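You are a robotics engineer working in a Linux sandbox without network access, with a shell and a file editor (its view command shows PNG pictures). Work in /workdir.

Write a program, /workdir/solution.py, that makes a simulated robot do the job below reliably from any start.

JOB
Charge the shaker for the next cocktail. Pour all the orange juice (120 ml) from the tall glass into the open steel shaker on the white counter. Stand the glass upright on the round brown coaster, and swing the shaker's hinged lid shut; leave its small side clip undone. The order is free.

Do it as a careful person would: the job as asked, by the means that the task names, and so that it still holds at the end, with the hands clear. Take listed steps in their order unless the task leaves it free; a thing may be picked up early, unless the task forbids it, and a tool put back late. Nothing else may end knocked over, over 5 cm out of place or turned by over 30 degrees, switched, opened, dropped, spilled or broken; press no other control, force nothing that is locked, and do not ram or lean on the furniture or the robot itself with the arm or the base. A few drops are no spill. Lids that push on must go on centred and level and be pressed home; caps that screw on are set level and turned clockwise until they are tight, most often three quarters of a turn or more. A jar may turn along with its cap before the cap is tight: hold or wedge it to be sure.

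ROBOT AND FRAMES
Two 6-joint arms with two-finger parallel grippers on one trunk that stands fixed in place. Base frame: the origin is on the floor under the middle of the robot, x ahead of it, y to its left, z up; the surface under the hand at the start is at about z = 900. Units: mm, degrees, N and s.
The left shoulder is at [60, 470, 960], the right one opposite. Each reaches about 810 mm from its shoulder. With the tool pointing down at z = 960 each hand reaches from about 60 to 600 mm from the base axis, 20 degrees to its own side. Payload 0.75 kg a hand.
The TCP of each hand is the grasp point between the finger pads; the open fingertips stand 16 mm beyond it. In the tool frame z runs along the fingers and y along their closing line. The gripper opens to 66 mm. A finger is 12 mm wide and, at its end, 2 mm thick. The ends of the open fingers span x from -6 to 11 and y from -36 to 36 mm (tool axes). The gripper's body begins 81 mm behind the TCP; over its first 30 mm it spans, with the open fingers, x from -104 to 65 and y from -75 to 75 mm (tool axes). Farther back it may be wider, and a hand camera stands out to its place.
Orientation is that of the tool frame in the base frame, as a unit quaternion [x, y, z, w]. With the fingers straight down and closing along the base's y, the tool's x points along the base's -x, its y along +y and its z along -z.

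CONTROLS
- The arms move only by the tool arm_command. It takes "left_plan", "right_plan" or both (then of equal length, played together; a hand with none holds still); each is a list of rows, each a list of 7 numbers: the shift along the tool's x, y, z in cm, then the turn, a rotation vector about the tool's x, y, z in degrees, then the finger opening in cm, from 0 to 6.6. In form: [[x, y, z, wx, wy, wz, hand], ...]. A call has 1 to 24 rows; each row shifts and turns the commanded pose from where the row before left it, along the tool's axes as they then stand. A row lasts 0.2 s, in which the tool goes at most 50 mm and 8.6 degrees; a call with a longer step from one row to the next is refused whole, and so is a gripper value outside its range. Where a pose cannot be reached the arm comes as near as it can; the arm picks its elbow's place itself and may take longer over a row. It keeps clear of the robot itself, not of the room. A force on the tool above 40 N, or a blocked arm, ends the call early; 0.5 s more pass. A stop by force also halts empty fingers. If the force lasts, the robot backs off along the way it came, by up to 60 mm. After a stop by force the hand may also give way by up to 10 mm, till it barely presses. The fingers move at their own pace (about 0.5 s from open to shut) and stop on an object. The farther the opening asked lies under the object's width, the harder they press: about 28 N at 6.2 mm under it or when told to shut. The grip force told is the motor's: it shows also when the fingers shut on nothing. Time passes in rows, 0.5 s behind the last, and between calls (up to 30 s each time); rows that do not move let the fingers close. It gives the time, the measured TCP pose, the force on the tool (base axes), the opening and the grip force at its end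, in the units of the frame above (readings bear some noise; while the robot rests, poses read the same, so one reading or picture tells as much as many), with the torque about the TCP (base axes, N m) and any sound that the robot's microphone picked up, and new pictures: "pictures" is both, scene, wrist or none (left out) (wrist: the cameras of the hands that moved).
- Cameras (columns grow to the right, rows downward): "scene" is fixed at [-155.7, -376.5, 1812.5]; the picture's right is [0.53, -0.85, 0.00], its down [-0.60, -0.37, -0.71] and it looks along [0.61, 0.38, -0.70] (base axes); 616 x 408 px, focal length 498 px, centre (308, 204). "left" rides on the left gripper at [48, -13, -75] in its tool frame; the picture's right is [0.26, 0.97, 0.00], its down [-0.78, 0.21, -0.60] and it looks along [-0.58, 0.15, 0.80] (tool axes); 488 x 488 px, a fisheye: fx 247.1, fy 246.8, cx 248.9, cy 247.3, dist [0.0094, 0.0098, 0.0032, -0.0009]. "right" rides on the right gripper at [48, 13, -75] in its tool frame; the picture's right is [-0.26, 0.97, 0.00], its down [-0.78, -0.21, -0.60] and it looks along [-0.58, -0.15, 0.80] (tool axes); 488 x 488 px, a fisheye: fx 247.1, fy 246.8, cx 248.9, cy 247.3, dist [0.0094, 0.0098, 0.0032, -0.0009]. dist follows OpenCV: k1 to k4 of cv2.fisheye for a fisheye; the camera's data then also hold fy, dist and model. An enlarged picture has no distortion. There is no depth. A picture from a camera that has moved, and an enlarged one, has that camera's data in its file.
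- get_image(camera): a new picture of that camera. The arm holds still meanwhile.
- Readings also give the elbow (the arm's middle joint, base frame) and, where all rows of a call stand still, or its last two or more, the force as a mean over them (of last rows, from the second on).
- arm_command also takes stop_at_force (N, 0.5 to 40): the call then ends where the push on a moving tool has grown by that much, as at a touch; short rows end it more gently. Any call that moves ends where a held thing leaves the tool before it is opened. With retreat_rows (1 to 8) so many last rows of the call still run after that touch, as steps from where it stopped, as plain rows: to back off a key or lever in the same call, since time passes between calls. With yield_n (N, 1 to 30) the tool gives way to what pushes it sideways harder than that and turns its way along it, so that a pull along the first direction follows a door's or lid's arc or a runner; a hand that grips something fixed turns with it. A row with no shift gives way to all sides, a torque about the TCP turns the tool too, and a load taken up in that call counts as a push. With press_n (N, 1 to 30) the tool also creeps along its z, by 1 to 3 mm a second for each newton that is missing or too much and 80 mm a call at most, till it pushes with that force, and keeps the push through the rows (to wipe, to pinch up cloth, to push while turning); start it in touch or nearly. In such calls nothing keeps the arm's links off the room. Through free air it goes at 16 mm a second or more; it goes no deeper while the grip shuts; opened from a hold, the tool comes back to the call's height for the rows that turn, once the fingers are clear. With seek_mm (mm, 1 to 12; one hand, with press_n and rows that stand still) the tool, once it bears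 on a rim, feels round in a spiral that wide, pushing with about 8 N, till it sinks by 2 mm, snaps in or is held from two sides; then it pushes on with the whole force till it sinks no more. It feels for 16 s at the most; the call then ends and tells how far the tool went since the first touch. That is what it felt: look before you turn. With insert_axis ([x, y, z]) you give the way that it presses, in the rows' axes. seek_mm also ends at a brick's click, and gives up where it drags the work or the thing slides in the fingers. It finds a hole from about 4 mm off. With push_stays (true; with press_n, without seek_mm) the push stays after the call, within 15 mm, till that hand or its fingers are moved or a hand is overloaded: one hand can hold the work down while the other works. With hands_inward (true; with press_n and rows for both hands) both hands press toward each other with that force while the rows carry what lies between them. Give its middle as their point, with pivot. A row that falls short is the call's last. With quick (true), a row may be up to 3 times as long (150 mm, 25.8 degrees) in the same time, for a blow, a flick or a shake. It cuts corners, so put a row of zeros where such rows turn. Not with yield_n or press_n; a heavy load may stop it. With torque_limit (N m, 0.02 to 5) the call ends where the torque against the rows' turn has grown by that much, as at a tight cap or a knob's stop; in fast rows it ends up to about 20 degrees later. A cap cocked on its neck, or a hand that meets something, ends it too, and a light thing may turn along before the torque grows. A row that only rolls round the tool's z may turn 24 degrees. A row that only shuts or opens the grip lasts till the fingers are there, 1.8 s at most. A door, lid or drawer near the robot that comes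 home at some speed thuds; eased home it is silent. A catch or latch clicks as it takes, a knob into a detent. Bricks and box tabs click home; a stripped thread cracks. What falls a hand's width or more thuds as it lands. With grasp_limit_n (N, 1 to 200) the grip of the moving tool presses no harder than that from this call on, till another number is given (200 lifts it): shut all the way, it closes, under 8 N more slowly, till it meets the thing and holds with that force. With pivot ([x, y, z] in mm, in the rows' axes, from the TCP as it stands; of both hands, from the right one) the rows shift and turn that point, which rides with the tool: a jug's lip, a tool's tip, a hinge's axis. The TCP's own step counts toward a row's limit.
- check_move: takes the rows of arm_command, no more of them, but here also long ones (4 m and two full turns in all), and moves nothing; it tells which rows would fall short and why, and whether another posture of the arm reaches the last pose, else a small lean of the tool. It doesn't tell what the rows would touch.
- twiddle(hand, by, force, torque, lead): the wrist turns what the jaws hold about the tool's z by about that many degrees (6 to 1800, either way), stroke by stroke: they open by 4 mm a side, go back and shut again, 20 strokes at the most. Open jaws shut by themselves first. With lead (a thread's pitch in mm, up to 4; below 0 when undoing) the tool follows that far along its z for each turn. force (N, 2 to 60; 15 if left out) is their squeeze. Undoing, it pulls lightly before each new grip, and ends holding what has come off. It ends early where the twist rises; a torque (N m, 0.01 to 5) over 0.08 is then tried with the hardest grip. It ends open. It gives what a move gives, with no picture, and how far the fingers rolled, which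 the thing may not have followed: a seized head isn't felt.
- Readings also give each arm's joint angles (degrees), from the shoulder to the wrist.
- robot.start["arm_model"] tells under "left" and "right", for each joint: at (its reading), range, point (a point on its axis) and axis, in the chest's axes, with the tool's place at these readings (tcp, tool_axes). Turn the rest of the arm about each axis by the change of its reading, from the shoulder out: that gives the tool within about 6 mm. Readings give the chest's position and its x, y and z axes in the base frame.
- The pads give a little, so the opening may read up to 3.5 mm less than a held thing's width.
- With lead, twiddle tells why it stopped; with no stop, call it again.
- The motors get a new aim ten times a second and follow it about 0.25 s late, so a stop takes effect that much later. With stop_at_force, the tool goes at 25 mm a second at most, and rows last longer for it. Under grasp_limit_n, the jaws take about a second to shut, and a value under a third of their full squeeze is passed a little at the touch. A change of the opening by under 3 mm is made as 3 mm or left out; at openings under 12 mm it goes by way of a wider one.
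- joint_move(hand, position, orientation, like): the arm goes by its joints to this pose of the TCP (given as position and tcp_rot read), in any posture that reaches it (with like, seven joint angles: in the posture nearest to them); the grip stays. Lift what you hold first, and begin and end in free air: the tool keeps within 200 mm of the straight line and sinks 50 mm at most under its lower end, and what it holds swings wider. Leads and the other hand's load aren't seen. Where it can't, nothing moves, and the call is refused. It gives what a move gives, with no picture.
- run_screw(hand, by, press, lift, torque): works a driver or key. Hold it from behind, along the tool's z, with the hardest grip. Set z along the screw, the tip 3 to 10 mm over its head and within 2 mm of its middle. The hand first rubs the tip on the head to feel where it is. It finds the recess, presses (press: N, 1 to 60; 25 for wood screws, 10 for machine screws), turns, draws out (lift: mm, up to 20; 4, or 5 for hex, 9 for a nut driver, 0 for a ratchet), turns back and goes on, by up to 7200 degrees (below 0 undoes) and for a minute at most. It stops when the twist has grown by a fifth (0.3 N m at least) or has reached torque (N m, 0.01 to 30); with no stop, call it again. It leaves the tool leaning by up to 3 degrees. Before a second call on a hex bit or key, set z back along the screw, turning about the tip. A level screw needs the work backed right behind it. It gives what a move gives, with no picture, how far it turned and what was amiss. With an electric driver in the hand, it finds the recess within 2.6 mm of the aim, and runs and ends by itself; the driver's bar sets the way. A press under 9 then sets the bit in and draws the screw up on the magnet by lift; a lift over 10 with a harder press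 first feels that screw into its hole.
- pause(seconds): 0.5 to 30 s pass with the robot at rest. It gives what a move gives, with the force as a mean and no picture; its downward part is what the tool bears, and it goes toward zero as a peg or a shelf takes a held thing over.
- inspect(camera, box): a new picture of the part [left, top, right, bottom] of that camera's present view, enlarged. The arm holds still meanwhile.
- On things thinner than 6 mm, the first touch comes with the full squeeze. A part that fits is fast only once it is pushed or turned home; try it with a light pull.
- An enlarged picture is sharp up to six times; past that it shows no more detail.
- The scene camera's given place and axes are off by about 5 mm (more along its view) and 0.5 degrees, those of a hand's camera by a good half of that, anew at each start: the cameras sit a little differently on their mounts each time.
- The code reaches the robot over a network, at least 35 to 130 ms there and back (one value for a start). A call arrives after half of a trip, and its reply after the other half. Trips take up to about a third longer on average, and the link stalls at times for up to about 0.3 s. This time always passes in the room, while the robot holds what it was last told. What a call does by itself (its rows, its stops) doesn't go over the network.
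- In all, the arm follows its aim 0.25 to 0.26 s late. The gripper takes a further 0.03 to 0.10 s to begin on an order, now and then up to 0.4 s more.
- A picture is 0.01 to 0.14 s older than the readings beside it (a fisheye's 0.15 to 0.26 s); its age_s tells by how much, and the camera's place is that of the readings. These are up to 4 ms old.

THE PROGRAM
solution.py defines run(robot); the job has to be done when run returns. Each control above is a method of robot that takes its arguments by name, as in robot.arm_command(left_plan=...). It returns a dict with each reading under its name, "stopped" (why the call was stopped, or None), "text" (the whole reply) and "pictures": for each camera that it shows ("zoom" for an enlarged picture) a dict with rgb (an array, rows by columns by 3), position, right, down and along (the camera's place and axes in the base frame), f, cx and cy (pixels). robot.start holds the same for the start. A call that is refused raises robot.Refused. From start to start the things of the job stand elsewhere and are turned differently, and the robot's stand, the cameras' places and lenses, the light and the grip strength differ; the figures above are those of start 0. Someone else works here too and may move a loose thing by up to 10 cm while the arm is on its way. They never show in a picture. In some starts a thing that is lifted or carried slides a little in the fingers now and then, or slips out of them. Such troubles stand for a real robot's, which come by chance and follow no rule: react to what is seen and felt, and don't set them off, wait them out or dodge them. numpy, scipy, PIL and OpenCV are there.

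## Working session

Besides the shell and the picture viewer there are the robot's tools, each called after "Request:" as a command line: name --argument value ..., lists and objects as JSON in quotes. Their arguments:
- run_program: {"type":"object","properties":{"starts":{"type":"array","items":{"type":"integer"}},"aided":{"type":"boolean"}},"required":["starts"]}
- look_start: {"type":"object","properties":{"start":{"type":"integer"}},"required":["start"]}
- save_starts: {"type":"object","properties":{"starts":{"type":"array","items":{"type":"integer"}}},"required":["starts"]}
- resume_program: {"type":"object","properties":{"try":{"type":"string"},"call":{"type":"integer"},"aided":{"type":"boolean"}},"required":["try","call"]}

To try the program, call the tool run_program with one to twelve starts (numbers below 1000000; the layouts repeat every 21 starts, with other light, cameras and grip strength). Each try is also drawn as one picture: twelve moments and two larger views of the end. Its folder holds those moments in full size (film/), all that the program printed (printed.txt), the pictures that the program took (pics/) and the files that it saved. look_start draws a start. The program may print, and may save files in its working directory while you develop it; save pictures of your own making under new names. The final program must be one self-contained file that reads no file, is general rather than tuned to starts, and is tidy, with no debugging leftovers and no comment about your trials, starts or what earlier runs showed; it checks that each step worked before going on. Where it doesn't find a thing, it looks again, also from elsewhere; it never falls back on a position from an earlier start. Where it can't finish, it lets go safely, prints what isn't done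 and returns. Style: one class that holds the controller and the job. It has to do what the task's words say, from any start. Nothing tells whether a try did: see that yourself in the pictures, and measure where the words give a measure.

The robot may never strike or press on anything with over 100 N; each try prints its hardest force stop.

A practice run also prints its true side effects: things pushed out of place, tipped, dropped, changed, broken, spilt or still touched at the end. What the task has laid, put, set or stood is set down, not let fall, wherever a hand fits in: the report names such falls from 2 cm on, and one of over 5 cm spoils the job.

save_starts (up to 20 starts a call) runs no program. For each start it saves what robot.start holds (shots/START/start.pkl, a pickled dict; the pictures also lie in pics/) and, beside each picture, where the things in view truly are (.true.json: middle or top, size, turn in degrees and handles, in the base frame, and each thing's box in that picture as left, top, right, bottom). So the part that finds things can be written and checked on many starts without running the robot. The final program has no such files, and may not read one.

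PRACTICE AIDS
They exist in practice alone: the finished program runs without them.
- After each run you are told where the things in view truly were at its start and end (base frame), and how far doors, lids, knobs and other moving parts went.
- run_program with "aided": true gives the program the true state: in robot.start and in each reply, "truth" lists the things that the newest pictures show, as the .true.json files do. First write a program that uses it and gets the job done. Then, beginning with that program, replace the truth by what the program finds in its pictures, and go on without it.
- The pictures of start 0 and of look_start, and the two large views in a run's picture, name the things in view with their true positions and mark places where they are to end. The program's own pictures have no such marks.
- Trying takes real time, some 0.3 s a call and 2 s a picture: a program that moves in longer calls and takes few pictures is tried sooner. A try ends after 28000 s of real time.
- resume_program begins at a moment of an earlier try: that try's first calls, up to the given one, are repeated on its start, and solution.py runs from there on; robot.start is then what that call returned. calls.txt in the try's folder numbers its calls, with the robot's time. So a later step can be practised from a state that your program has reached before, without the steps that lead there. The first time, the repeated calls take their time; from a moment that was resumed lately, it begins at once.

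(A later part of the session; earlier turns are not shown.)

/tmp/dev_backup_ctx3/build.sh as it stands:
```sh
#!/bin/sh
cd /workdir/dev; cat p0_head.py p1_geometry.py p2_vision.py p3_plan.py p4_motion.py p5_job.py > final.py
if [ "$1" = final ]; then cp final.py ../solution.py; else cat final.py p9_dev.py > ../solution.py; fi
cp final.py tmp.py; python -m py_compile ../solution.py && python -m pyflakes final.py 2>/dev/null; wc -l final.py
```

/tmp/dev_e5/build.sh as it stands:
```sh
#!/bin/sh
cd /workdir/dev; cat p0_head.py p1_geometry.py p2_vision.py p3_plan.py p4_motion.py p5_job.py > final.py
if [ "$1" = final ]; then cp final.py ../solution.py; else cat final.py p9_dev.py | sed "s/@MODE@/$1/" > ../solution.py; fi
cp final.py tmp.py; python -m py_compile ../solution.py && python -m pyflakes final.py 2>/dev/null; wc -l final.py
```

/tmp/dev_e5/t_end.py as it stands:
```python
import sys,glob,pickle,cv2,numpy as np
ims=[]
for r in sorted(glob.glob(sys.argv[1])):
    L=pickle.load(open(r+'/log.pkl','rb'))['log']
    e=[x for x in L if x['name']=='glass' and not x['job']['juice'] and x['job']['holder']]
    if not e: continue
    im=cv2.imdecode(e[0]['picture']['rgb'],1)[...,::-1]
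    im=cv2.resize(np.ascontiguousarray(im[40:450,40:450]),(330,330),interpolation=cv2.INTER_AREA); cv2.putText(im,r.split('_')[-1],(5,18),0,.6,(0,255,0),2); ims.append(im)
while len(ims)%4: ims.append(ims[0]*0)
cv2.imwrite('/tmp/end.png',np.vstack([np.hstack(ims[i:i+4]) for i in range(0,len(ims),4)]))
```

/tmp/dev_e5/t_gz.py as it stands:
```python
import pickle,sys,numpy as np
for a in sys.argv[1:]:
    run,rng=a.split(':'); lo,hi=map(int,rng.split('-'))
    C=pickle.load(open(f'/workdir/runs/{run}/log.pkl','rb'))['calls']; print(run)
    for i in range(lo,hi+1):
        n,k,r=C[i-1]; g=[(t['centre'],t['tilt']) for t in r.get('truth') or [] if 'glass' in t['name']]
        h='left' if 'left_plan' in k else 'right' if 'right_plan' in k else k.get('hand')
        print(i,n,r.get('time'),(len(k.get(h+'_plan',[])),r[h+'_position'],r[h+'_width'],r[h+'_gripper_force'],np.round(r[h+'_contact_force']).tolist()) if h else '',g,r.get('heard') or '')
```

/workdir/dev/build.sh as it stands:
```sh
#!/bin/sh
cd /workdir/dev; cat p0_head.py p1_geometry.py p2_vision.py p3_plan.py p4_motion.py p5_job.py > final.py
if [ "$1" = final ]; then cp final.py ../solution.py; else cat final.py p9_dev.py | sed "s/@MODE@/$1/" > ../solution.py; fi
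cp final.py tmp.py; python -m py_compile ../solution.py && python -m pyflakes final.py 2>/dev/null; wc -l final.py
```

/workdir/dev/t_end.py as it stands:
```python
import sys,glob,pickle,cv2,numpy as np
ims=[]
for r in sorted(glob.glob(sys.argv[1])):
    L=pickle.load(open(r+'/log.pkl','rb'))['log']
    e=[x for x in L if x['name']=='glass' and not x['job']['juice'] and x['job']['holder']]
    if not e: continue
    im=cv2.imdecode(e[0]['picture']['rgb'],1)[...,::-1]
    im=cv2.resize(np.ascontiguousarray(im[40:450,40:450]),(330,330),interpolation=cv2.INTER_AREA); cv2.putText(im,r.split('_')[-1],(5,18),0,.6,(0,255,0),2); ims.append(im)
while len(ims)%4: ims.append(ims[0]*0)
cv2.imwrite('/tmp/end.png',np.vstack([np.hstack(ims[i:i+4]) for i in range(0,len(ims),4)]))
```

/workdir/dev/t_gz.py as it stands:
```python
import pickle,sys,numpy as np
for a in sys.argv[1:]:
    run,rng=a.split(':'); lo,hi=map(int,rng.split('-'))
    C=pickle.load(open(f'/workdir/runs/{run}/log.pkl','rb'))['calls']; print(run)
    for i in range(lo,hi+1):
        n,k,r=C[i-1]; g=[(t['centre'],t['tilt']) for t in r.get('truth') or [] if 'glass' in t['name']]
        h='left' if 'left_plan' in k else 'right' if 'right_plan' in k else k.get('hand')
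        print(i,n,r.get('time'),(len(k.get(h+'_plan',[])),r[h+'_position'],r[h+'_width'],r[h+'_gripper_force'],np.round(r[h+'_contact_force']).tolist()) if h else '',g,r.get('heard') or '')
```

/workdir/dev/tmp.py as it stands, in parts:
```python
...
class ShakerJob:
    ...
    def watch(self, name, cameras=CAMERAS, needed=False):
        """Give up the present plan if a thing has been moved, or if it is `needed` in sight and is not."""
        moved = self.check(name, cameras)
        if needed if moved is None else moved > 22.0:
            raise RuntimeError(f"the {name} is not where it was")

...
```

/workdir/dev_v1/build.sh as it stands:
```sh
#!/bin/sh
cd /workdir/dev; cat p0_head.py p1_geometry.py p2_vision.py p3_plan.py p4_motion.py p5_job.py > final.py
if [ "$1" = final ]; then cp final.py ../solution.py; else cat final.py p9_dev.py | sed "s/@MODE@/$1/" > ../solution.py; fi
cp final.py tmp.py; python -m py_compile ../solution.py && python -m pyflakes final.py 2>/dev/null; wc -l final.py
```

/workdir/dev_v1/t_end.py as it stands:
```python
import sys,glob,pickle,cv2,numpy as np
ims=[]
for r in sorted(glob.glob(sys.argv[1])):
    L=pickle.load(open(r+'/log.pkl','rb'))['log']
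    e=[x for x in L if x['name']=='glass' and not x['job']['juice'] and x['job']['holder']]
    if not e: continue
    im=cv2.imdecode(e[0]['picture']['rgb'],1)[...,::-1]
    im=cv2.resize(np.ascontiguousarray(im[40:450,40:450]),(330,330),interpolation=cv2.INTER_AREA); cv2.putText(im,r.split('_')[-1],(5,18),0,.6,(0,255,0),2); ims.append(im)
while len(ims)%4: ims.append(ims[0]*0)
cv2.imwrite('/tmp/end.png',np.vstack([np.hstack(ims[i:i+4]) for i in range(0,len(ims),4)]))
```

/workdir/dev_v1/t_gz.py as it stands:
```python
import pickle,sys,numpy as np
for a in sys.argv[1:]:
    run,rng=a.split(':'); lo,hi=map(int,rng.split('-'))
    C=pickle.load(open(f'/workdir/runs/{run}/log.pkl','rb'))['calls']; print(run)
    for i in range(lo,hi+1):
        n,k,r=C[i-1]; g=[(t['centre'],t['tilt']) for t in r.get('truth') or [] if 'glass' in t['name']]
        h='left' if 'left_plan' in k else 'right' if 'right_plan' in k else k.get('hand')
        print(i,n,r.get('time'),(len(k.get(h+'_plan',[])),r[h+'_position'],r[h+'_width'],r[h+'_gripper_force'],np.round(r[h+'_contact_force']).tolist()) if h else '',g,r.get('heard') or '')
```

Request:
run_program --starts '[2145,4,12,9852,29,43,37,0,7,19]' --aided true

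```text
start 2145: the program ran to its end; ended at 209 s after 134 calls; force stops 0; side effects: none; picture: runs/026_start2145/film.png
truly, at the start (base frame, mm): tall glass middle [357.0, -114.0, 975.0], turned 1.0 degrees; left steel shaker middle [516.0, 50.0, 982.0], turned 145.0 degrees; coaster middle [581.0, -225.0, 903.0], turned 54.0 degrees; left steel shaker lid middle [483.0, 5.0, 1115.0], turned to 95.0 degrees (shut 0.0, open 105.0); spirit measure middle [404.0, 200.0, 944.0], turned -90.0 degrees; left steel shaker clip middle [515.0, 130.0, 1039.0], turned to 50.0 degrees (shut 0.0, open 50.0)
truly, at the end (base frame, mm): tall glass middle [578.0, -228.0, 981.0], turned 16.0 degrees; left steel shaker middle [516.0, 50.0, 982.0], turned 145.0 degrees; coaster middle [581.0, -225.0, 903.0], turned 55.0 degrees; left steel shaker lid middle [519.0, 55.0, 1058.0], turned to -0.0 degrees (shut 0.0, open 105.0); spirit measure middle [404.0, 200.0, 944.0], turned -90.0 degrees; left steel shaker clip middle [515.0, 130.0, 1039.0], turned to 50.0 degrees (shut 0.0, open 50.0)
truly, parts that move: left steel shaker lid turns from 0 (shut) to 105 (open) degrees: 95 at the start, -0 to 95 on the way, -0 at the end; left steel shaker clip turns from 0 (shut) to 50 (open) degrees: 50 at the start, 50 to 50 on the way, 50 at the end

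start 4: the program ran to its end; ended at 241 s after 169 calls; force stops 0; side effects: none; picture: runs/026_start4/film.png
truly, at the start (base frame, mm): tall glass middle [474.0, -72.0, 975.0], turned -108.0 degrees; left steel shaker middle [598.0, 224.0, 982.0], turned -93.0 degrees; coaster middle [613.0, -137.0, 903.0], turned -170.0 degrees; left steel shaker lid middle [654.0, 221.0, 1115.0], turned to 95.0 degrees (shut 0.0, open 105.0); spirit measure middle [500.0, 347.0, 944.0], turned -90.0 degrees; left steel shaker clip middle [531.0, 181.0, 1039.0], turned to 50.0 degrees (shut 0.0, open 50.0)
truly, at the end (base frame, mm): tall glass middle [612.0, -135.0, 981.0], turned -114.0 degrees; left steel shaker middle [599.0, 222.0, 982.0], turned -95.0 degrees; coaster middle [613.0, -137.0, 903.0], turned -170.0 degrees; left steel shaker lid middle [593.0, 222.0, 1058.0], turned to -0.0 degrees (shut 0.0, open 105.0); spirit measure middle [500.0, 347.0, 944.0], turned -90.0 degrees; left steel shaker clip middle [531.0, 182.0, 1039.0], turned to 50.0 degrees (shut 0.0, open 50.0)
truly, parts that move: left steel shaker lid turns from 0 (shut) to 105 (open) degrees: 95 at the start, -0 to 95 on the way, -0 at the end; left steel shaker clip turns from 0 (shut) to 50 (open) degrees: 50 at the start, 50 to 50 on the way, 50 at the end

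start 12: the program ran to its end; ended at 245 s after 165 calls; force stops 0; side effects: none; picture: runs/026_start12/film.png
truly, at the start (base frame, mm): tall glass middle [392.0, -120.0, 975.0], turned 50.0 degrees; left steel shaker middle [493.0, 67.0, 982.0], turned -130.0 degrees; coaster middle [545.0, -387.0, 903.0], turned 171.0 degrees; left steel shaker lid middle [536.0, 31.0, 1115.0], turned to 95.0 degrees (shut 0.0, open 105.0); spirit measure middle [364.0, 200.0, 944.0], turned -90.0 degrees; left steel shaker clip middle [414.0, 74.0, 1039.0], turned to 50.0 degrees (shut 0.0, open 50.0)
truly, at the end (base frame, mm): tall glass middle [550.0, -385.0, 981.0], turned 25.0 degrees; left steel shaker middle [493.0, 67.0, 982.0], turned -131.0 degrees; coaster middle [546.0, -387.0, 903.0], turned 171.0 degrees; left steel shaker lid middle [489.0, 71.0, 1058.0], turned to -0.0 degrees (shut 0.0, open 105.0); spirit measure middle [364.0, 200.0, 944.0], turned -90.0 degrees; left steel shaker clip middle [414.0, 74.0, 1039.0], turned to 50.0 degrees (shut 0.0, open 50.0)
truly, parts that move: left steel shaker lid turns from 0 (shut) to 105 (open) degrees: 95 at the start, -0 to 95 on the way, -0 at the end; left steel shaker clip turns from 0 (shut) to 50 (open) degrees: 50 at the start, 50 to 50 on the way, 50 at the end

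start 9852: the program ran to its end; ended at 203 s after 132 calls; force stops 0; side effects: none; picture: runs/026_start9852/film.png
truly, at the start (base frame, mm): tall glass middle [357.0, -114.0, 975.0], turned 1.0 degrees; left steel shaker middle [516.0, 50.0, 982.0], turned 145.0 degrees; coaster middle [581.0, -225.0, 903.0], turned 54.0 degrees; left steel shaker lid middle [483.0, 5.0, 1115.0], turned to 95.0 degrees (shut 0.0, open 105.0); spirit measure middle [404.0, 200.0, 944.0], turned -90.0 degrees; left steel shaker clip middle [515.0, 130.0, 1039.0], turned to 50.0 degrees (shut 0.0, open 50.0)
truly, at the end (base frame, mm): tall glass middle [582.0, -225.0, 981.0], turned -24.0 degrees; left steel shaker middle [516.0, 50.0, 982.0], turned 145.0 degrees; coaster middle [581.0, -224.0, 903.0], turned 55.0 degrees; left steel shaker lid middle [519.0, 55.0, 1058.0], turned to -0.0 degrees (shut 0.0, open 105.0); spirit measure middle [404.0, 200.0, 944.0], turned -90.0 degrees; left steel shaker clip middle [515.0, 130.0, 1039.0], turned to 50.0 degrees (shut 0.0, open 50.0)
truly, parts that move: left steel shaker lid turns from 0 (shut) to 105 (open) degrees: 95 at the start, -0 to 95 on the way, -0 at the end; left steel shaker clip turns from 0 (shut) to 50 (open) degrees: 50 at the start, 50 to 50 on the way, 50 at the end

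start 29: the program ran to its end; ended at 273 s after 181 calls; force stops 0; side effects: none; picture: runs/026_start29/film.png
truly, at the start (base frame, mm): tall glass middle [317.0, -151.0, 975.0], turned 26.0 degrees; left steel shaker middle [431.0, 165.0, 982.0], turned -81.0 degrees; coaster middle [630.0, -286.0, 903.0], turned -1.0 degrees; left steel shaker lid middle [486.0, 174.0, 1115.0], turned to 95.0 degrees (shut 0.0, open 105.0); spirit measure middle [450.0, 282.0, 944.0], turned -90.0 degrees; left steel shaker clip middle [374.0, 109.0, 1039.0], turned to 50.0 degrees (shut 0.0, open 50.0)
truly, at the end (base frame, mm): tall glass middle [630.0, -287.0, 981.0], turned 4.0 degrees; left steel shaker middle [431.0, 165.0, 982.0], turned -81.0 degrees; coaster middle [632.0, -287.0, 903.0], turned -1.0 degrees; left steel shaker lid middle [425.0, 164.0, 1058.0], turned to -0.0 degrees (shut 0.0, open 105.0); spirit measure middle [450.0, 282.0, 944.0], turned -90.0 degrees; left steel shaker clip middle [374.0, 109.0, 1039.0], turned to 50.0 degrees (shut 0.0, open 50.0)
truly, parts that move: left steel shaker lid turns from 0 (shut) to 105 (open) degrees: 95 at the start, -0 to 95 on the way, -0 at the end; left steel shaker clip turns from 0 (shut) to 50 (open) degrees: 50 at the start, 50 to 50 on the way, 50 at the end

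start 43: the program ran to its end; ended at 197 s after 135 calls; force stops 0; side effects: none; picture: runs/026_start43/film.png
truly, at the start (base frame, mm): tall glass middle [375.0, 77.0, 975.0], turned 72.0 degrees; left steel shaker middle [501.0, 122.0, 982.0], turned -164.0 degrees; coaster middle [558.0, -136.0, 903.0], turned -168.0 degrees; left steel shaker lid middle [516.0, 67.0, 1115.0], turned to 95.0 degrees (shut 0.0, open 105.0); spirit measure middle [450.0, 400.0, 944.0], turned -90.0 degrees; left steel shaker clip middle [438.0, 171.0, 1039.0], turned to 50.0 degrees (shut 0.0, open 50.0)
truly, at the end (base frame, mm): tall glass middle [558.0, -136.0, 981.0], turned 83.0 degrees; left steel shaker middle [501.0, 122.0, 982.0], turned -164.0 degrees; coaster middle [558.0, -136.0, 903.0], turned -168.0 degrees; left steel shaker lid middle [499.0, 127.0, 1058.0], turned to -0.0 degrees (shut 0.0, open 105.0); left steel shaker clip middle [438.0, 171.0, 1039.0], turned to 50.0 degrees (shut 0.0, open 50.0)
truly, parts that move: left steel shaker lid turns from 0 (shut) to 105 (open) degrees: 95 at the start, -0 to 95 on the way, -0 at the end; left steel shaker clip turns from 0 (shut) to 50 (open) degrees: 50 at the start, 50 to 50 on the way, 50 at the end

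start 37: the program ran to its end; ended at 148 s after 93 calls; force stops 0; side effects: none; picture: runs/026_start37/film.png
truly, at the start (base frame, mm): tall glass middle [461.0, -55.0, 975.0], turned -86.0 degrees; left steel shaker middle [408.0, 73.0, 982.0], turned -12.0 degrees; coaster middle [418.0, -250.0, 903.0], turned -71.0 degrees; left steel shaker lid middle [420.0, 129.0, 1115.0], turned to 95.0 degrees (shut 0.0, open 105.0); spirit measure middle [423.0, 350.0, 944.0], turned -90.0 degrees
truly, at the end (base frame, mm): tall glass middle [413.0, -247.0, 981.0], turned -169.0 degrees; left steel shaker middle [408.0, 73.0, 982.0], turned -12.0 degrees; coaster middle [419.0, -251.0, 903.0], turned -71.0 degrees; left steel shaker lid middle [407.0, 68.0, 1058.0], turned to -0.0 degrees (shut 0.0, open 105.0); spirit measure middle [423.0, 350.0, 944.0], turned -90.0 degrees
truly, parts that move: left steel shaker lid turns from 0 (shut) to 105 (open) degrees: 95 at the start, -0 to 95 on the way, -0 at the end; left steel shaker clip turns from 0 (shut) to 50 (open) degrees: 50 at the start, 50 to 50 on the way, 50 at the end

start 0: the program ran to its end; ended at 134 s after 87 calls; force stops 0; side effects: none; picture: runs/026_start0/film.png
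truly, at the start (base frame, mm): tall glass middle [460.0, -163.0, 975.0], turned -169.0 degrees; left steel shaker middle [501.0, 2.0, 982.0], turned 12.0 degrees; coaster middle [452.0, -294.0, 903.0], turned -42.0 degrees; left steel shaker lid middle [489.0, 58.0, 1115.0], turned to 95.0 degrees (shut 0.0, open 105.0); spirit measure middle [450.0, 168.0, 944.0], turned -90.0 degrees
truly, at the end (base frame, mm): tall glass middle [455.0, -293.0, 981.0], turned 155.0 degrees; left steel shaker middle [501.0, 2.0, 982.0], turned 12.0 degrees; coaster middle [452.0, -294.0, 903.0], turned -42.0 degrees; left steel shaker lid middle [502.0, -3.0, 1058.0], turned to -0.0 degrees (shut 0.0, open 105.0); spirit measure middle [450.0, 168.0, 944.0], turned -90.0 degrees
truly, parts that move: left steel shaker lid turns from 0 (shut) to 105 (open) degrees: 95 at the start, -0 to 95 on the way, -0 at the end; left steel shaker clip turns from 0 (shut) to 50 (open) degrees: 50 at the start, 50 to 50 on the way, 50 at the end

start 7: the program ran to its end; ended at 145 s after 90 calls; force stops 0; side effects: none; picture: runs/026_start7/film.png
truly, at the start (base frame, mm): tall glass middle [427.0, -235.0, 975.0], turned -11.0 degrees; left steel shaker middle [443.0, 17.0, 982.0], turned 142.0 degrees; coaster middle [468.0, -416.0, 903.0], turned -176.0 degrees; left steel shaker lid middle [408.0, -28.0, 1115.0], turned to 95.0 degrees (shut 0.0, open 105.0); left steel shaker clip middle [446.0, 96.0, 1039.0], turned to 50.0 degrees (shut 0.0, open 50.0); spirit measure middle [500.0, 164.0, 944.0], turned -90.0 degrees
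truly, at the end (base frame, mm): tall glass middle [469.0, -416.0, 981.0], turned 12.0 degrees; left steel shaker middle [443.0, 16.0, 982.0], turned 142.0 degrees; coaster middle [469.0, -415.0, 903.0], turned -176.0 degrees; left steel shaker lid middle [446.0, 21.0, 1058.0], turned to -0.0 degrees (shut 0.0, open 105.0); left steel shaker clip middle [445.0, 96.0, 1039.0], turned to 50.0 degrees (shut 0.0, open 50.0); spirit measure middle [500.0, 164.0, 944.0], turned -90.0 degrees
truly, parts that move: left steel shaker lid turns from 0 (shut) to 105 (open) degrees: 95 at the start, -0 to 95 on the way, -0 at the end; left steel shaker clip turns from 0 (shut) to 50 (open) degrees: 50 at the start, 50 to 50 on the way, 50 at the end

start 19: the program ran to its end; ended at 191 s after 104 calls; force stops 1, the hardest at 40 N; side effects: none; picture: runs/026_start19/film.png
truly, at the start (base frame, mm): tall glass middle [547.0, 30.0, 975.0], turned -109.0 degrees; left steel shaker middle [363.0, 128.0, 982.0], turned -140.0 degrees; coaster middle [484.0, -94.0, 903.0], turned -126.0 degrees; left steel shaker lid middle [399.0, 84.0, 1115.0], turned to 95.0 degrees (shut 0.0, open 105.0); spirit measure middle [450.0, 348.0, 944.0], turned -90.0 degrees; left steel shaker clip middle [286.0, 148.0, 1039.0], turned to 50.0 degrees (shut 0.0, open 50.0)
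truly, at the end (base frame, mm): tall glass middle [481.0, -93.0, 981.0], turned -95.0 degrees; left steel shaker middle [363.0, 128.0, 982.0], turned -140.0 degrees; coaster middle [484.0, -94.0, 903.0], turned -126.0 degrees; left steel shaker lid middle [359.0, 132.0, 1058.0], turned to -0.0 degrees (shut 0.0, open 105.0); spirit measure middle [450.0, 348.0, 944.0], turned -90.0 degrees; left steel shaker clip middle [286.0, 148.0, 1039.0], turned to 50.0 degrees (shut 0.0, open 50.0)
truly, parts that move: left steel shaker lid turns from 0 (shut) to 105 (open) degrees: 95 at the start, -0 to 95 on the way, -0 at the end; left steel shaker clip turns from 0 (shut) to 50 (open) degrees: 50 at the start, 50 to 50 on the way, 50 at the end
```

```bash
cd /workdir; grep -E "PRINT|CRASH|TRUTH moved|REFUSED|STOP|out of reach|cpu" runs/026_*/dev.txt | cut -c1-200; grep -E "fit glass (left|right)" runs/026_*/dev.txt | awk '$7<0.45' | cut -c1-140; grep -c "match" runs/026_*/dev.txt
```

```text
runs/026_start0/dev.txt:[87 133s] cpu 23
runs/026_start12/dev.txt:[104 159s] PRINT Setback in stand_glass: the glass slid in the fingers
runs/026_start12/dev.txt:[165 244s] cpu 32
runs/026_start19/dev.txt:[33 37s] STOP arm_command stopped in row 4 (right hand): the force on the tool passed its limit at 40 N (the reading
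runs/026_start19/dev.txt:[83 156s] TEXT right hand out of reach, approached as far as the arm can: row 10 (row 10: the arm can't take that pose from this posture; short by 3.0 mm and 1.0 degrees)
runs/026_start19/dev.txt:[104 190s] cpu 22
runs/026_start2145/dev.txt:[111 171s] TRUTH moved glass [581.0, -226.0, 981.0] [578.0, -228.0, 981.0] yaw 8.0 16.0 tilt 0
runs/026_start2145/dev.txt:[134 207s] cpu 29
runs/026_start29/dev.txt:[51 69s] PRINT Setback in pour_juice: the glass slid in the fingers
runs/026_start29/dev.txt:[121 178s] TEXT left hand out of reach, approached as far as the arm can: row 9 (row 9: the arm can't take that pose from this posture; short by 10.0 mm and 2.0 degrees)
runs/026_start29/dev.txt:[181 272s] cpu 33
runs/026_start37/dev.txt:[93 147s] cpu 23
runs/026_start4/dev.txt:[47 62s] PRINT Setback in pour_juice: the glass slid in the fingers
runs/026_start4/dev.txt:[169 240s] cpu 36
runs/026_start43/dev.txt:[135 195s] cpu 29
runs/026_start7/dev.txt:[66 104s] TRUTH moved glass [466.0, -418.0, 982.0] [469.0, -416.0, 981.0] yaw 12.0 12.0 tilt 0
runs/026_start7/dev.txt:[90 144s] cpu 24
runs/026_start9852/dev.txt:[132 202s] cpu 28
runs/026_start2145/dev.txt:[80 129s]   fit glass right m 0.37 sh 1.00 su 1.0 err [-3 -3  0] tilt 0/0
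runs/026_start9852/dev.txt:[82 131s]   fit glass right m 0.38 sh 1.00 su 1.5 err [ 0 -3  0] tilt 0/0
runs/026_start9852/dev.txt:[90 139s]   fit glass right m 0.42 sh 0.98 su 1.0 err [ 0 -2  0] tilt 0/0
runs/026_start0/dev.txt:4
runs/026_start12/dev.txt:5
runs/026_start19/dev.txt:8
runs/026_start2145/dev.txt:8
runs/026_start29/dev.txt:6
runs/026_start37/dev.txt:4
runs/026_start4/dev.txt:7
runs/026_start43/dev.txt:11
runs/026_start7/dev.txt:4
runs/026_start9852/dev.txt:10
```

```bash
cd /workdir/dev; python t_gz.py 026_start12:92-101 026_start29:35-44 026_start4:30-40 | grep -v "inspect\|get_image" | cut -c1-170; rm -rf /workdir/dev_v2; mkdir /workdir/dev_v2; cp p*.py /workdir/dev_v2/; ./build.sh mover
```

```text
026_start12
92 arm_command 139.8 (3, [437.4, -104.9, 1036.1], 58.7, 20.1, [-0.0, 2.0, 5.0]) [([445.0, -123.0, 1008.0], 0)] 
93 arm_command 141.5 (5, [436.1, -103.0, 1012.1], 58.7, 20.8, [1.0, 1.0, 5.0]) [([444.0, -121.0, 984.0], 0)] 
94 arm_command 142.7 (3, [436.6, -103.4, 1008.6], 58.7, 20.1, [1.0, 2.0, 5.0]) [([445.0, -122.0, 980.0], 0)] 
95 arm_command 143.7 (2, [436.7, -103.8, 1005.2], 58.7, 20.5, [3.0, 0.0, 5.0]) [([445.0, -122.0, 977.0], 0)] 
96 arm_command 144.7 (2, [436.5, -103.8, 1003.6], 58.7, 20.8, [2.0, 2.0, 6.0]) [([445.0, -122.0, 975.0], 0)] 
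97 arm_command 146.0 (3, [436.6, -103.5, 1003.6], 58.7, 20.8, [-1.0, -2.0, 7.0]) [([445.0, -122.0, 975.0], 0)] 
98 arm_command 147.2 (2, [436.4, -103.4, 1003.5], 58.7, 20.7, [3.0, 1.0, -5.0]) [([445.0, -122.0, 975.0], 0)] 
99 arm_command 148.6 (3, [436.4, -103.4, 1003.7], 65.9, 0.1, [3.0, 3.0, -3.0]) [([445.0, -122.0, 975.0], 0)] 
100 arm_command 151.2 (10, [385.3, -151.6, 1017.8], 65.9, 0.0, [8.0, 9.0, -9.0]) [([445.0, -122.0, 975.0], 0)] 
026_start29
38 arm_command 46.6 (2, [312.7, -163.7, 1033.8], 59.0, 25.3, [8.0, -23.0, -8.0]) [([310.0, -156.0, 997.0], 0)] 
39 arm_command 47.7 (2, [315.7, -159.9, 1030.1], 59.0, 25.1, [8.0, -22.0, -8.0]) [([313.0, -153.0, 993.0], 1)] 
40 arm_command 49.8 (7, [317.3, -160.6, 1021.0], 59.0, 25.2, [1.0, -3.0, 2.0]) [([315.0, -154.0, 984.0], 1)] 
41 arm_command 51.1 (3, [317.1, -159.4, 1016.4], 59.0, 25.4, [1.0, -4.0, 2.0]) [([314.0, -153.0, 980.0], 1)] 
42 arm_command 52.5 (4, [316.9, -159.4, 1013.6], 59.0, 24.6, [2.0, -3.0, 3.0]) [([314.0, -153.0, 977.0], 1)] 
43 arm_command 54.1 (4, [316.9, -159.7, 1011.7], 59.0, 25.3, [-4.0, 12.0, 2.0]) [([314.0, -153.0, 975.0], 1)] 
44 arm_command 55.5 (4, [317.1, -159.5, 1011.8], 59.0, 25.0, [0.0, 4.0, 3.0]) [([314.0, -153.0, 975.0], 1)] 
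026_start4
30 arm_command 34.6 (4, [497.6, -59.7, 981.1], 65.9, 0.1, [-12.0, 14.0, 3.0]) [([474.0, -72.0, 975.0], 0)] 
31 arm_command 36.0 (3, [498.1, -60.2, 981.1], 58.5, 27.4, [-6.0, 7.0, 3.0]) [([474.0, -72.0, 975.0], 0)] 
32 arm_command 40.9 (22, [497.4, -61.2, 1039.7], 59.6, 31.1, [2.0, -1.0, -13.0]) [([473.0, -71.0, 985.0], 1)] 
36 arm_command 43.2 (2, [496.5, -60.3, 1039.6], 59.6, 31.4, [15.0, -18.0, -9.0]) [([472.0, -71.0, 984.0], 1)] 
37 arm_command 45.2 (7, [496.2, -60.5, 1036.4], 59.6, 31.0, [2.0, -2.0, 1.0]) [([472.0, -71.0, 981.0], 1)] 
38 arm_command 46.2 (2, [497.6, -60.0, 1033.8], 59.6, 30.8, [3.0, -1.0, 2.0]) [([474.0, -71.0, 979.0], 1)] 
39 arm_command 47.6 (3, [496.7, -60.2, 1029.8], 59.6, 30.9, [-2.0, 1.0, 2.0]) [([473.0, -71.0, 975.0], 0)] 
40 arm_command 48.8 (3, [496.7, -60.2, 1029.8], 59.6, 30.5, [-3.0, 4.0, 2.0]) [([473.0, -71.0, 975.0], 0)] 
1326 final.py
```

Request:
run_program --starts '[1,2,3,5,6,8,9,10,11,13]' --aided true

```text
start 1: the program ran to its end; ended at 160 s after 117 calls; force stops 0; side effects: none; picture: runs/027_start1/film.png
truly, at the start (base frame, mm): tall glass middle [375.0, 77.0, 975.0], turned 72.0 degrees; left steel shaker middle [501.0, 122.0, 982.0], turned -164.0 degrees; coaster middle [558.0, -136.0, 903.0], turned -168.0 degrees; left steel shaker lid middle [516.0, 67.0, 1115.0], turned to 95.0 degrees (shut 0.0, open 105.0); spirit measure middle [450.0, 400.0, 944.0], turned -90.0 degrees; left steel shaker clip middle [438.0, 171.0, 1039.0], turned to 50.0 degrees (shut 0.0, open 50.0)
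truly, at the end (base frame, mm): tall glass middle [562.0, -138.0, 981.0], turned 45.0 degrees; left steel shaker middle [501.0, 122.0, 982.0], turned -164.0 degrees; coaster middle [558.0, -136.0, 903.0], turned -168.0 degrees; left steel shaker lid middle [499.0, 127.0, 1058.0], turned to -0.0 degrees (shut 0.0, open 105.0); left steel shaker clip middle [438.0, 171.0, 1039.0], turned to 50.0 degrees (shut 0.0, open 50.0)
truly, parts that move: left steel shaker lid turns from 0 (shut) to 105 (open) degrees: 95 at the start, -0 to 95 on the way, -0 at the end; left steel shaker clip turns from 0 (shut) to 50 (open) degrees: 50 at the start, 50 to 50 on the way, 50 at the end

start 2: the program ran to its end; ended at 170 s after 116 calls; force stops 0; side effects: none; picture: runs/027_start2/film.png
truly, at the start (base frame, mm): tall glass middle [383.0, -288.0, 975.0], turned 50.0 degrees; left steel shaker middle [349.0, 24.0, 982.0], turned 46.0 degrees; coaster middle [559.0, -337.0, 903.0], turned -58.0 degrees; left steel shaker lid middle [309.0, 64.0, 1115.0], turned to 95.0 degrees (shut 0.0, open 105.0); spirit measure middle [450.0, 236.0, 944.0], turned -90.0 degrees
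truly, at the end (base frame, mm): tall glass middle [559.0, -336.0, 981.0], turned -10.0 degrees; left steel shaker middle [349.0, 24.0, 982.0], turned 45.0 degrees; coaster middle [559.0, -337.0, 903.0], turned -58.0 degrees; left steel shaker lid middle [353.0, 20.0, 1058.0], turned to -0.0 degrees (shut 0.0, open 105.0); spirit measure middle [450.0, 236.0, 944.0], turned -90.0 degrees
truly, parts that move: left steel shaker lid turns from 0 (shut) to 105 (open) degrees: 95 at the start, -0 to 95 on the way, -0 at the end; left steel shaker clip turns from 0 (shut) to 50 (open) degrees: 50 at the start, 50 to 50 on the way, 50 at the end

start 3: the program ran to its end; ended at 218 s after 147 calls; force stops 0; side effects: none; picture: runs/027_start3/film.png
truly, at the start (base frame, mm): tall glass middle [357.0, -114.0, 975.0], turned 1.0 degrees; left steel shaker middle [516.0, 50.0, 982.0], turned 145.0 degrees; coaster middle [581.0, -225.0, 903.0], turned 54.0 degrees; left steel shaker lid middle [483.0, 5.0, 1115.0], turned to 95.0 degrees (shut 0.0, open 105.0); spirit measure middle [404.0, 200.0, 944.0], turned -90.0 degrees; left steel shaker clip middle [515.0, 130.0, 1039.0], turned to 50.0 degrees (shut 0.0, open 50.0)
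truly, at the end (base frame, mm): tall glass middle [585.0, -225.0, 981.0], turned -14.0 degrees; left steel shaker middle [516.0, 50.0, 982.0], turned 145.0 degrees; coaster middle [582.0, -225.0, 903.0], turned 54.0 degrees; left steel shaker lid middle [519.0, 56.0, 1058.0], turned to -0.0 degrees (shut 0.0, open 105.0); spirit measure middle [404.0, 200.0, 944.0], turned -90.0 degrees; left steel shaker clip middle [516.0, 130.0, 1039.0], turned to 50.0 degrees (shut 0.0, open 50.0)
truly, parts that move: left steel shaker lid turns from 0 (shut) to 105 (open) degrees: 95 at the start, -0 to 95 on the way, -0 at the end; left steel shaker clip turns from 0 (shut) to 50 (open) degrees: 50 at the start, 50 to 50 on the way, 50 at the end

start 5: the program ran to its end; ended at 153 s after 111 calls; force stops 0; side effects: none; picture: runs/027_start5/film.png
truly, at the start (base frame, mm): tall glass middle [513.0, -53.0, 975.0], turned 66.0 degrees; left steel shaker middle [380.0, 123.0, 982.0], turned 176.0 degrees; coaster middle [579.0, -179.0, 903.0], turned 18.0 degrees; left steel shaker lid middle [376.0, 67.0, 1115.0], turned to 95.0 degrees (shut 0.0, open 105.0); spirit measure middle [450.0, 393.0, 944.0], turned -90.0 degrees; left steel shaker clip middle [338.0, 191.0, 1039.0], turned to 50.0 degrees (shut 0.0, open 50.0)
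truly, at the end (base frame, mm): tall glass middle [580.0, -176.0, 981.0], turned 51.0 degrees; left steel shaker middle [380.0, 123.0, 982.0], turned 176.0 degrees; coaster middle [579.0, -179.0, 903.0], turned 18.0 degrees; left steel shaker lid middle [380.0, 129.0, 1058.0], turned to -0.0 degrees (shut 0.0, open 105.0); spirit measure middle [450.0, 393.0, 944.0], turned -90.0 degrees; left steel shaker clip middle [338.0, 191.0, 1039.0], turned to 50.0 degrees (shut 0.0, open 50.0)
truly, parts that move: left steel shaker lid turns from 0 (shut) to 105 (open) degrees: 95 at the start, -0 to 95 on the way, -0 at the end; left steel shaker clip turns from 0 (shut) to 50 (open) degrees: 50 at the start, 50 to 50 on the way, 50 at the end

start 6: the program ran to its end; ended at 216 s after 148 calls; force stops 0; side effects: none; picture: runs/027_start6/film.png
truly, at the start (base frame, mm): tall glass middle [362.0, -203.0, 975.0], turned -108.0 degrees; left steel shaker middle [431.0, -78.0, 982.0], turned -163.0 degrees; coaster middle [504.0, -375.0, 903.0], turned 16.0 degrees; left steel shaker lid middle [447.0, -132.0, 1115.0], turned to 95.0 degrees (shut 0.0, open 105.0); spirit measure middle [331.0, 200.0, 944.0], turned -90.0 degrees
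truly, at the end (base frame, mm): tall glass middle [508.0, -374.0, 981.0], turned -102.0 degrees; left steel shaker middle [431.0, -78.0, 982.0], turned -163.0 degrees; coaster middle [505.0, -374.0, 903.0], turned 15.0 degrees; left steel shaker lid middle [429.0, -73.0, 1058.0], turned to -0.0 degrees (shut 0.0, open 105.0); spirit measure middle [331.0, 200.0, 944.0], turned -90.0 degrees
truly, parts that move: left steel shaker lid turns from 0 (shut) to 105 (open) degrees: 95 at the start, -0 to 95 on the way, -0 at the end; left steel shaker clip turns from 0 (shut) to 50 (open) degrees: 50 at the start, 50 to 50 on the way, 50 at the end

start 8: the program ran to its end; ended at 226 s after 167 calls; force stops 0; side effects: none; picture: runs/027_start8/film.png
truly, at the start (base frame, mm): tall glass middle [317.0, -151.0, 975.0], turned 26.0 degrees; left steel shaker middle [431.0, 165.0, 982.0], turned -81.0 degrees; coaster middle [630.0, -286.0, 903.0], turned -1.0 degrees; left steel shaker lid middle [486.0, 174.0, 1115.0], turned to 95.0 degrees (shut 0.0, open 105.0); spirit measure middle [450.0, 282.0, 944.0], turned -90.0 degrees; left steel shaker clip middle [374.0, 109.0, 1039.0], turned to 50.0 degrees (shut 0.0, open 50.0)
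truly, at the end (base frame, mm): tall glass middle [629.0, -286.0, 981.0], turned -19.0 degrees; left steel shaker middle [431.0, 165.0, 982.0], turned -81.0 degrees; coaster middle [630.0, -286.0, 903.0], turned -1.0 degrees; left steel shaker lid middle [425.0, 164.0, 1058.0], turned to -0.0 degrees (shut 0.0, open 105.0); spirit measure middle [450.0, 282.0, 944.0], turned -90.0 degrees; left steel shaker clip middle [374.0, 109.0, 1039.0], turned to 50.0 degrees (shut 0.0, open 50.0)
truly, parts that move: left steel shaker lid turns from 0 (shut) to 105 (open) degrees: 95 at the start, -0 to 95 on the way, -0 at the end; left steel shaker clip turns from 0 (shut) to 50 (open) degrees: 50 at the start, 50 to 50 on the way, 50 at the end

start 9: the program ran to its end; ended at 199 s after 146 calls; force stops 0; side effects: none; picture: runs/027_start9/film.png
truly, at the start (base frame, mm): tall glass middle [401.0, -250.0, 975.0], turned 148.0 degrees; left steel shaker middle [329.0, 92.0, 982.0], turned 84.0 degrees; coaster middle [635.0, -231.0, 903.0], turned 162.0 degrees; left steel shaker lid middle [273.0, 98.0, 1115.0], turned to 95.0 degrees (shut 0.0, open 105.0); left steel shaker clip middle [399.0, 131.0, 1039.0], turned to 50.0 degrees (shut 0.0, open 50.0); spirit measure middle [450.0, 201.0, 944.0], turned -90.0 degrees
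truly, at the end (base frame, mm): tall glass middle [635.0, -229.0, 981.0], turned 102.0 degrees; left steel shaker middle [329.0, 92.0, 982.0], turned 84.0 degrees; coaster middle [636.0, -231.0, 903.0], turned 162.0 degrees; left steel shaker lid middle [335.0, 91.0, 1058.0], turned to -0.0 degrees (shut 0.0, open 105.0); left steel shaker clip middle [399.0, 131.0, 1039.0], turned to 50.0 degrees (shut 0.0, open 50.0); spirit measure middle [450.0, 201.0, 944.0], turned -90.0 degrees
truly, parts that move: left steel shaker lid turns from 0 (shut) to 105 (open) degrees: 95 at the start, -0 to 95 on the way, -0 at the end; left steel shaker clip turns from 0 (shut) to 50 (open) degrees: 50 at the start, 50 to 50 on the way, 50 at the end

start 10: the program ran to its end; ended at 166 s after 124 calls; force stops 0; side effects: none; picture: runs/027_start10/film.png
truly, at the start (base frame, mm): tall glass middle [587.0, -73.0, 975.0], turned -159.0 degrees; left steel shaker middle [532.0, 97.0, 982.0], turned -76.0 degrees; coaster middle [421.0, -149.0, 903.0], turned -98.0 degrees; left steel shaker lid middle [587.0, 111.0, 1115.0], turned to 95.0 degrees (shut 0.0, open 105.0); spirit measure middle [450.0, 325.0, 944.0], turned -90.0 degrees
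truly, at the end (base frame, mm): tall glass middle [423.0, -149.0, 981.0], turned 176.0 degrees; left steel shaker middle [532.0, 97.0, 982.0], turned -76.0 degrees; coaster middle [421.0, -148.0, 903.0], turned -98.0 degrees; left steel shaker lid middle [527.0, 96.0, 1058.0], turned to -0.0 degrees (shut 0.0, open 105.0)
truly, parts that move: left steel shaker lid turns from 0 (shut) to 105 (open) degrees: 95 at the start, -0 to 95 on the way, -0 at the end; left steel shaker clip turns from 0 (shut) to 50 (open) degrees: 50 at the start, 50 to 50 on the way, 50 at the end

start 11: the program ran to its end; ended at 161 s after 111 calls; force stops 0; side effects: none; picture: runs/027_start11/film.png
truly, at the start (base frame, mm): tall glass middle [560.0, -107.0, 975.0], turned 35.0 degrees; left steel shaker middle [354.0, 50.0, 982.0], turned -132.0 degrees; coaster middle [502.0, -296.0, 903.0], turned -56.0 degrees; left steel shaker lid middle [396.0, 13.0, 1115.0], turned to 95.0 degrees (shut 0.0, open 105.0); spirit measure middle [450.0, 240.0, 944.0], turned -90.0 degrees; left steel shaker clip middle [275.0, 59.0, 1039.0], turned to 50.0 degrees (shut 0.0, open 50.0)
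truly, at the end (base frame, mm): tall glass middle [500.0, -294.0, 981.0], turned 15.0 degrees; left steel shaker middle [354.0, 50.0, 982.0], turned -132.0 degrees; coaster middle [502.0, -296.0, 903.0], turned -56.0 degrees; left steel shaker lid middle [350.0, 54.0, 1058.0], turned to -0.0 degrees (shut 0.0, open 105.0); spirit measure middle [450.0, 240.0, 944.0], turned -90.0 degrees; left steel shaker clip middle [275.0, 59.0, 1039.0], turned to 50.0 degrees (shut 0.0, open 50.0)
truly, parts that move: left steel shaker lid turns from 0 (shut) to 105 (open) degrees: 95 at the start, -0 to 95 on the way, -0 at the end; left steel shaker clip turns from 0 (shut) to 50 (open) degrees: 50 at the start, 50 to 50 on the way, 50 at the end

start 13: the program ran to its end; ended at 175 s after 111 calls; force stops 0; side effects: none; picture: runs/027_start13/film.png
truly, at the start (base frame, mm): tall glass middle [586.0, -156.0, 975.0], turned 72.0 degrees; left steel shaker middle [549.0, 34.0, 982.0], turned 60.0 degrees; coaster middle [409.0, -288.0, 903.0], turned -33.0 degrees; left steel shaker lid middle [500.0, 62.0, 1115.0], turned to 95.0 degrees (shut 0.0, open 105.0); spirit measure middle [450.0, 251.0, 944.0], turned -90.0 degrees
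truly, at the end (base frame, mm): tall glass middle [403.0, -285.0, 981.0], turned 59.0 degrees; left steel shaker middle [549.0, 34.0, 982.0], turned 60.0 degrees; coaster middle [410.0, -289.0, 903.0], turned -33.0 degrees; left steel shaker lid middle [554.0, 31.0, 1058.0], turned to -0.0 degrees (shut 0.0, open 105.0); spirit measure middle [450.0, 251.0, 944.0], turned -90.0 degrees
truly, parts that move: left steel shaker lid turns from 0 (shut) to 105 (open) degrees: 95 at the start, 0 to 95 on the way, -0 at the end; left steel shaker clip turns from 0 (shut) to 50 (open) degrees: 50 at the start, 50 to 50 on the way, 50 at the end
```

```bash
cd /workdir; for d in runs/027_*; do echo "$d: $(grep -E 'PRINT|CRASH|TRUTH moved|REFUSED|STOP|out of reach|\] search' $d/dev.txt | sed 's/PRINT //; s/Setback in //; s/is not where it was/gone/; s/fake move/FAKE/' | cut -c1-110 | tail -n +2 | tr '\n' ';')"; done; cd /workdir; python dev/t_end.py 'runs/027_*' >/dev/null
```

```text
runs/027_start1: [10 0s] FAKE glass hold_for [-40. -38.];[13 15s] pour_juice: the glass gone;[45 50s] FAKE shaker pour_juice [82.  4.];[45 50s] pour_juice: there is no room or reach for it;[70 93s] FAKE coaster stand_glass [-32.  18.];[75 104s] stand_glass: the coaster gone;[97 131s] FAKE shaker shut_lid [ 37. -40.];[101 138s] shut_lid: the shaker gone;
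runs/027_start10: [18 14s] FAKE glass hold_for [ 53. -69.];[21 21s] pour_juice: the glass gone;[48 49s] FAKE shaker pour_juice [-78.  39.];[53 58s] pour_juice: the shaker gone;[80 103s] FAKE coaster stand_glass [ 32. -33.];[85 112s] stand_glass: the coaster gone;[105 136s] FAKE shaker shut_lid [  0. -74.];[109 143s] shut_lid: the shaker gone;
runs/027_start11: [10 0s] FAKE glass hold_for [ 13. -72.];[13 16s] pour_juice: the glass gone;[36 41s] FAKE shaker pour_juice [49. -7.];[42 56s] pour_juice: the shaker gone;[63 93s] FAKE coaster stand_glass [-39. -34.];[68 103s] stand_glass: the coaster gone;[89 128s] FAKE shaker shut_lid [93. 15.];[93 135s] shut_lid: the shaker gone;
runs/027_start13: [10 0s] FAKE glass hold_for [-25. -54.];[13 15s] pour_juice: the glass gone;[36 42s] FAKE shaker pour_juice [ 39. -21.];[40 48s] pour_juice: the shaker gone;[65 100s] FAKE coaster stand_glass [-10.  93.];[69 107s] stand_glass: the coaster gone;[89 136s] FAKE shaker shut_lid [-41. -41.];[93 143s] shut_lid: the shaker gone;
runs/027_start2: [10 0s] FAKE glass hold_for [-9. 36.];[14 19s] pour_juice: the glass gone;[38 43s] FAKE shaker pour_juice [49. 16.];[43 54s] pour_juice: the shaker gone;[66 91s] FAKE coaster stand_glass [-45. -72.];[71 101s] stand_glass: the coaster gone;[89 123s] TEXT right hand out of reach, approached as far as the arm can: row 10 (row 10: the arm can't take t;[94 131s] FAKE shaker shut_lid [ 74. -26.];[98 138s] shut_lid: the shaker gone;
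runs/027_start3: [10 0s] FAKE glass hold_for [ 44. -26.];[13 18s] pour_juice: the glass gone;[39 46s] FAKE shaker pour_juice [39. 38.];[43 53s] pour_juice: the shaker gone;[64 89s] FAKE coaster stand_glass [-34.  27.];[126 186s] FAKE shaker shut_lid [ 16. -70.];[130 193s] shut_lid: the shaker gone;
runs/027_start5: [10 0s] FAKE glass hold_for [81. 17.];[13 15s] pour_juice: the glass gone;[37 40s] FAKE shaker pour_juice [-10.  52.];[41 47s] pour_juice: the shaker gone;[64 88s] FAKE coaster stand_glass [22. 53.];[69 97s] stand_glass: the coaster gone;[91 123s] FAKE shaker shut_lid [-46.  64.];[95 129s] shut_lid: the shaker gone;
runs/027_start6: [10 0s] FAKE glass hold_for [  5. -39.];[14 20s] pour_juice: the glass gone;[50 69s] pour_juice: the glass slid in the fingers;[74 100s] FAKE shaker pour_juice [ 53. -32.];[78 104s] pour_juice: the shaker gone;[100 144s] FAKE coaster stand_glass [49. 35.];[105 154s] stand_glass: the coaster gone;[122 177s] TRUTH moved glass [505.0, -373.0, 982.0] [508.0, -374.0, 981.0] yaw -102.0 -101.0 tilt 0;[129 187s] FAKE shaker shut_lid [43. 33.];[133 193s] shut_lid: the shaker gone;
runs/027_start8: [22 15s] FAKE glass hold_for [44. 70.];[26 26s] pour_juice: the glass gone;[53 56s] FAKE shaker pour_juice [ 24. -48.];[57 61s] pour_juice: the shaker gone;[79 100s] FAKE coaster stand_glass [41. 38.];[100 129s] TEXT left hand out of reach, approached as far as the arm can: row 9 (row 9: the arm can't take tha;[142 189s] TRUTH moved glass [632.0, -285.0, 981.0] [629.0, -286.0, 981.0] yaw -24.0 -19.0 tilt 0;[148 196s] FAKE shaker shut_lid [ 21. -28.];[152 203s] shut_lid: the shaker gone;
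runs/027_start9: [11 0s] FAKE glass hold_for [-67.  -7.];[15 19s] pour_juice: the glass gone;[36 42s] FAKE shaker pour_juice [ 47. -46.];[40 47s] pour_juice: the shaker gone;[63 88s] FAKE coaster stand_glass [-78. -29.];[128 172s] FAKE shaker shut_lid [ 20. -57.];[132 178s] shut_lid: the shaker gone;
```

```bash
cd /workdir; for d in runs/02[0145-7]_*; do c=$(grep -c "heard.*click" $d/dev.txt); l=$(sed -n '/heard.*click/,$p' $d/dev.txt | grep "lid read" | awk '{printf "%s ", $5}'); o=$(grep "orange" $d/dev.txt | awk '{printf "%s ", $4}'); echo "${d#runs/} clicks $c lid: $l| orange $o"; done | awk '{ if ($3!=1 || $5!="0.0" || $6!="0.0" || $NF>0.15) print }'; ls -d runs/02[0145-7]_* | wc -l; awk 'length>120 {print FILENAME": "FNR": "length}' dev/p[0-5]*.py
```

```text
021_start33 clicks 1 lid: 2.5 2.5 | orange 0.52 -0.03 
021_start34 clicks 1 lid: 2.5 2.5 | orange 0.77 -0.03 
021_start37 clicks 1 lid: 2.5 2.5 | orange 0.91 -0.03 
021_start38 clicks 1 lid: 2.5 0.0 | orange 0.43 -0.03 
021_start41 clicks 1 lid: 2.5 2.5 | orange 0.70 -0.03 
024_start1044 clicks 1 lid: 2.5 2.5 | orange 0.55 -0.03 
024_start13155 clicks 1 lid: 0.0 2.5 | orange 0.81 -0.03 
025_start37 clicks 1 lid: 2.5 2.5 | orange 0.84 -0.03 
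026_start0 clicks 1 lid: 2.5 0.0 | orange 0.61 -0.03 
026_start37 clicks 1 lid: 2.5 2.5 | orange 0.81 -0.03 
026_start43 clicks 1 lid: 0.0 2.5 | orange 0.70 -0.01 
027_start1 clicks 1 lid: 2.5 2.5 | orange 0.83 -0.03 
027_start13 clicks 1 lid: 2.5 2.5 | orange 0.73 -0.03 
027_start2 clicks 1 lid: 2.5 0.0 | orange 0.48 -0.03 
027_start3 clicks 1 lid: 2.5 2.5 | orange 0.72 -0.03 
68
dev/p0_head.py: 25: 124
dev/p0_head.py: 61: 123
dev/p2_vision.py: 316: 128
dev/p2_vision.py: 336: 123
dev/p3_plan.py: 70: 121
dev/p3_plan.py: 140: 121
dev/p3_plan.py: 154: 125
dev/p3_plan.py: 155: 130
dev/p3_plan.py: 160: 124
dev/p3_plan.py: 170: 125
dev/p4_motion.py: 42: 122
dev/p4_motion.py: 140: 121
dev/p4_motion.py: 194: 122
dev/p4_motion.py: 208: 121
dev/p5_job.py: 110: 132
dev/p5_job.py: 238: 125
dev/p5_job.py: 274: 128
```

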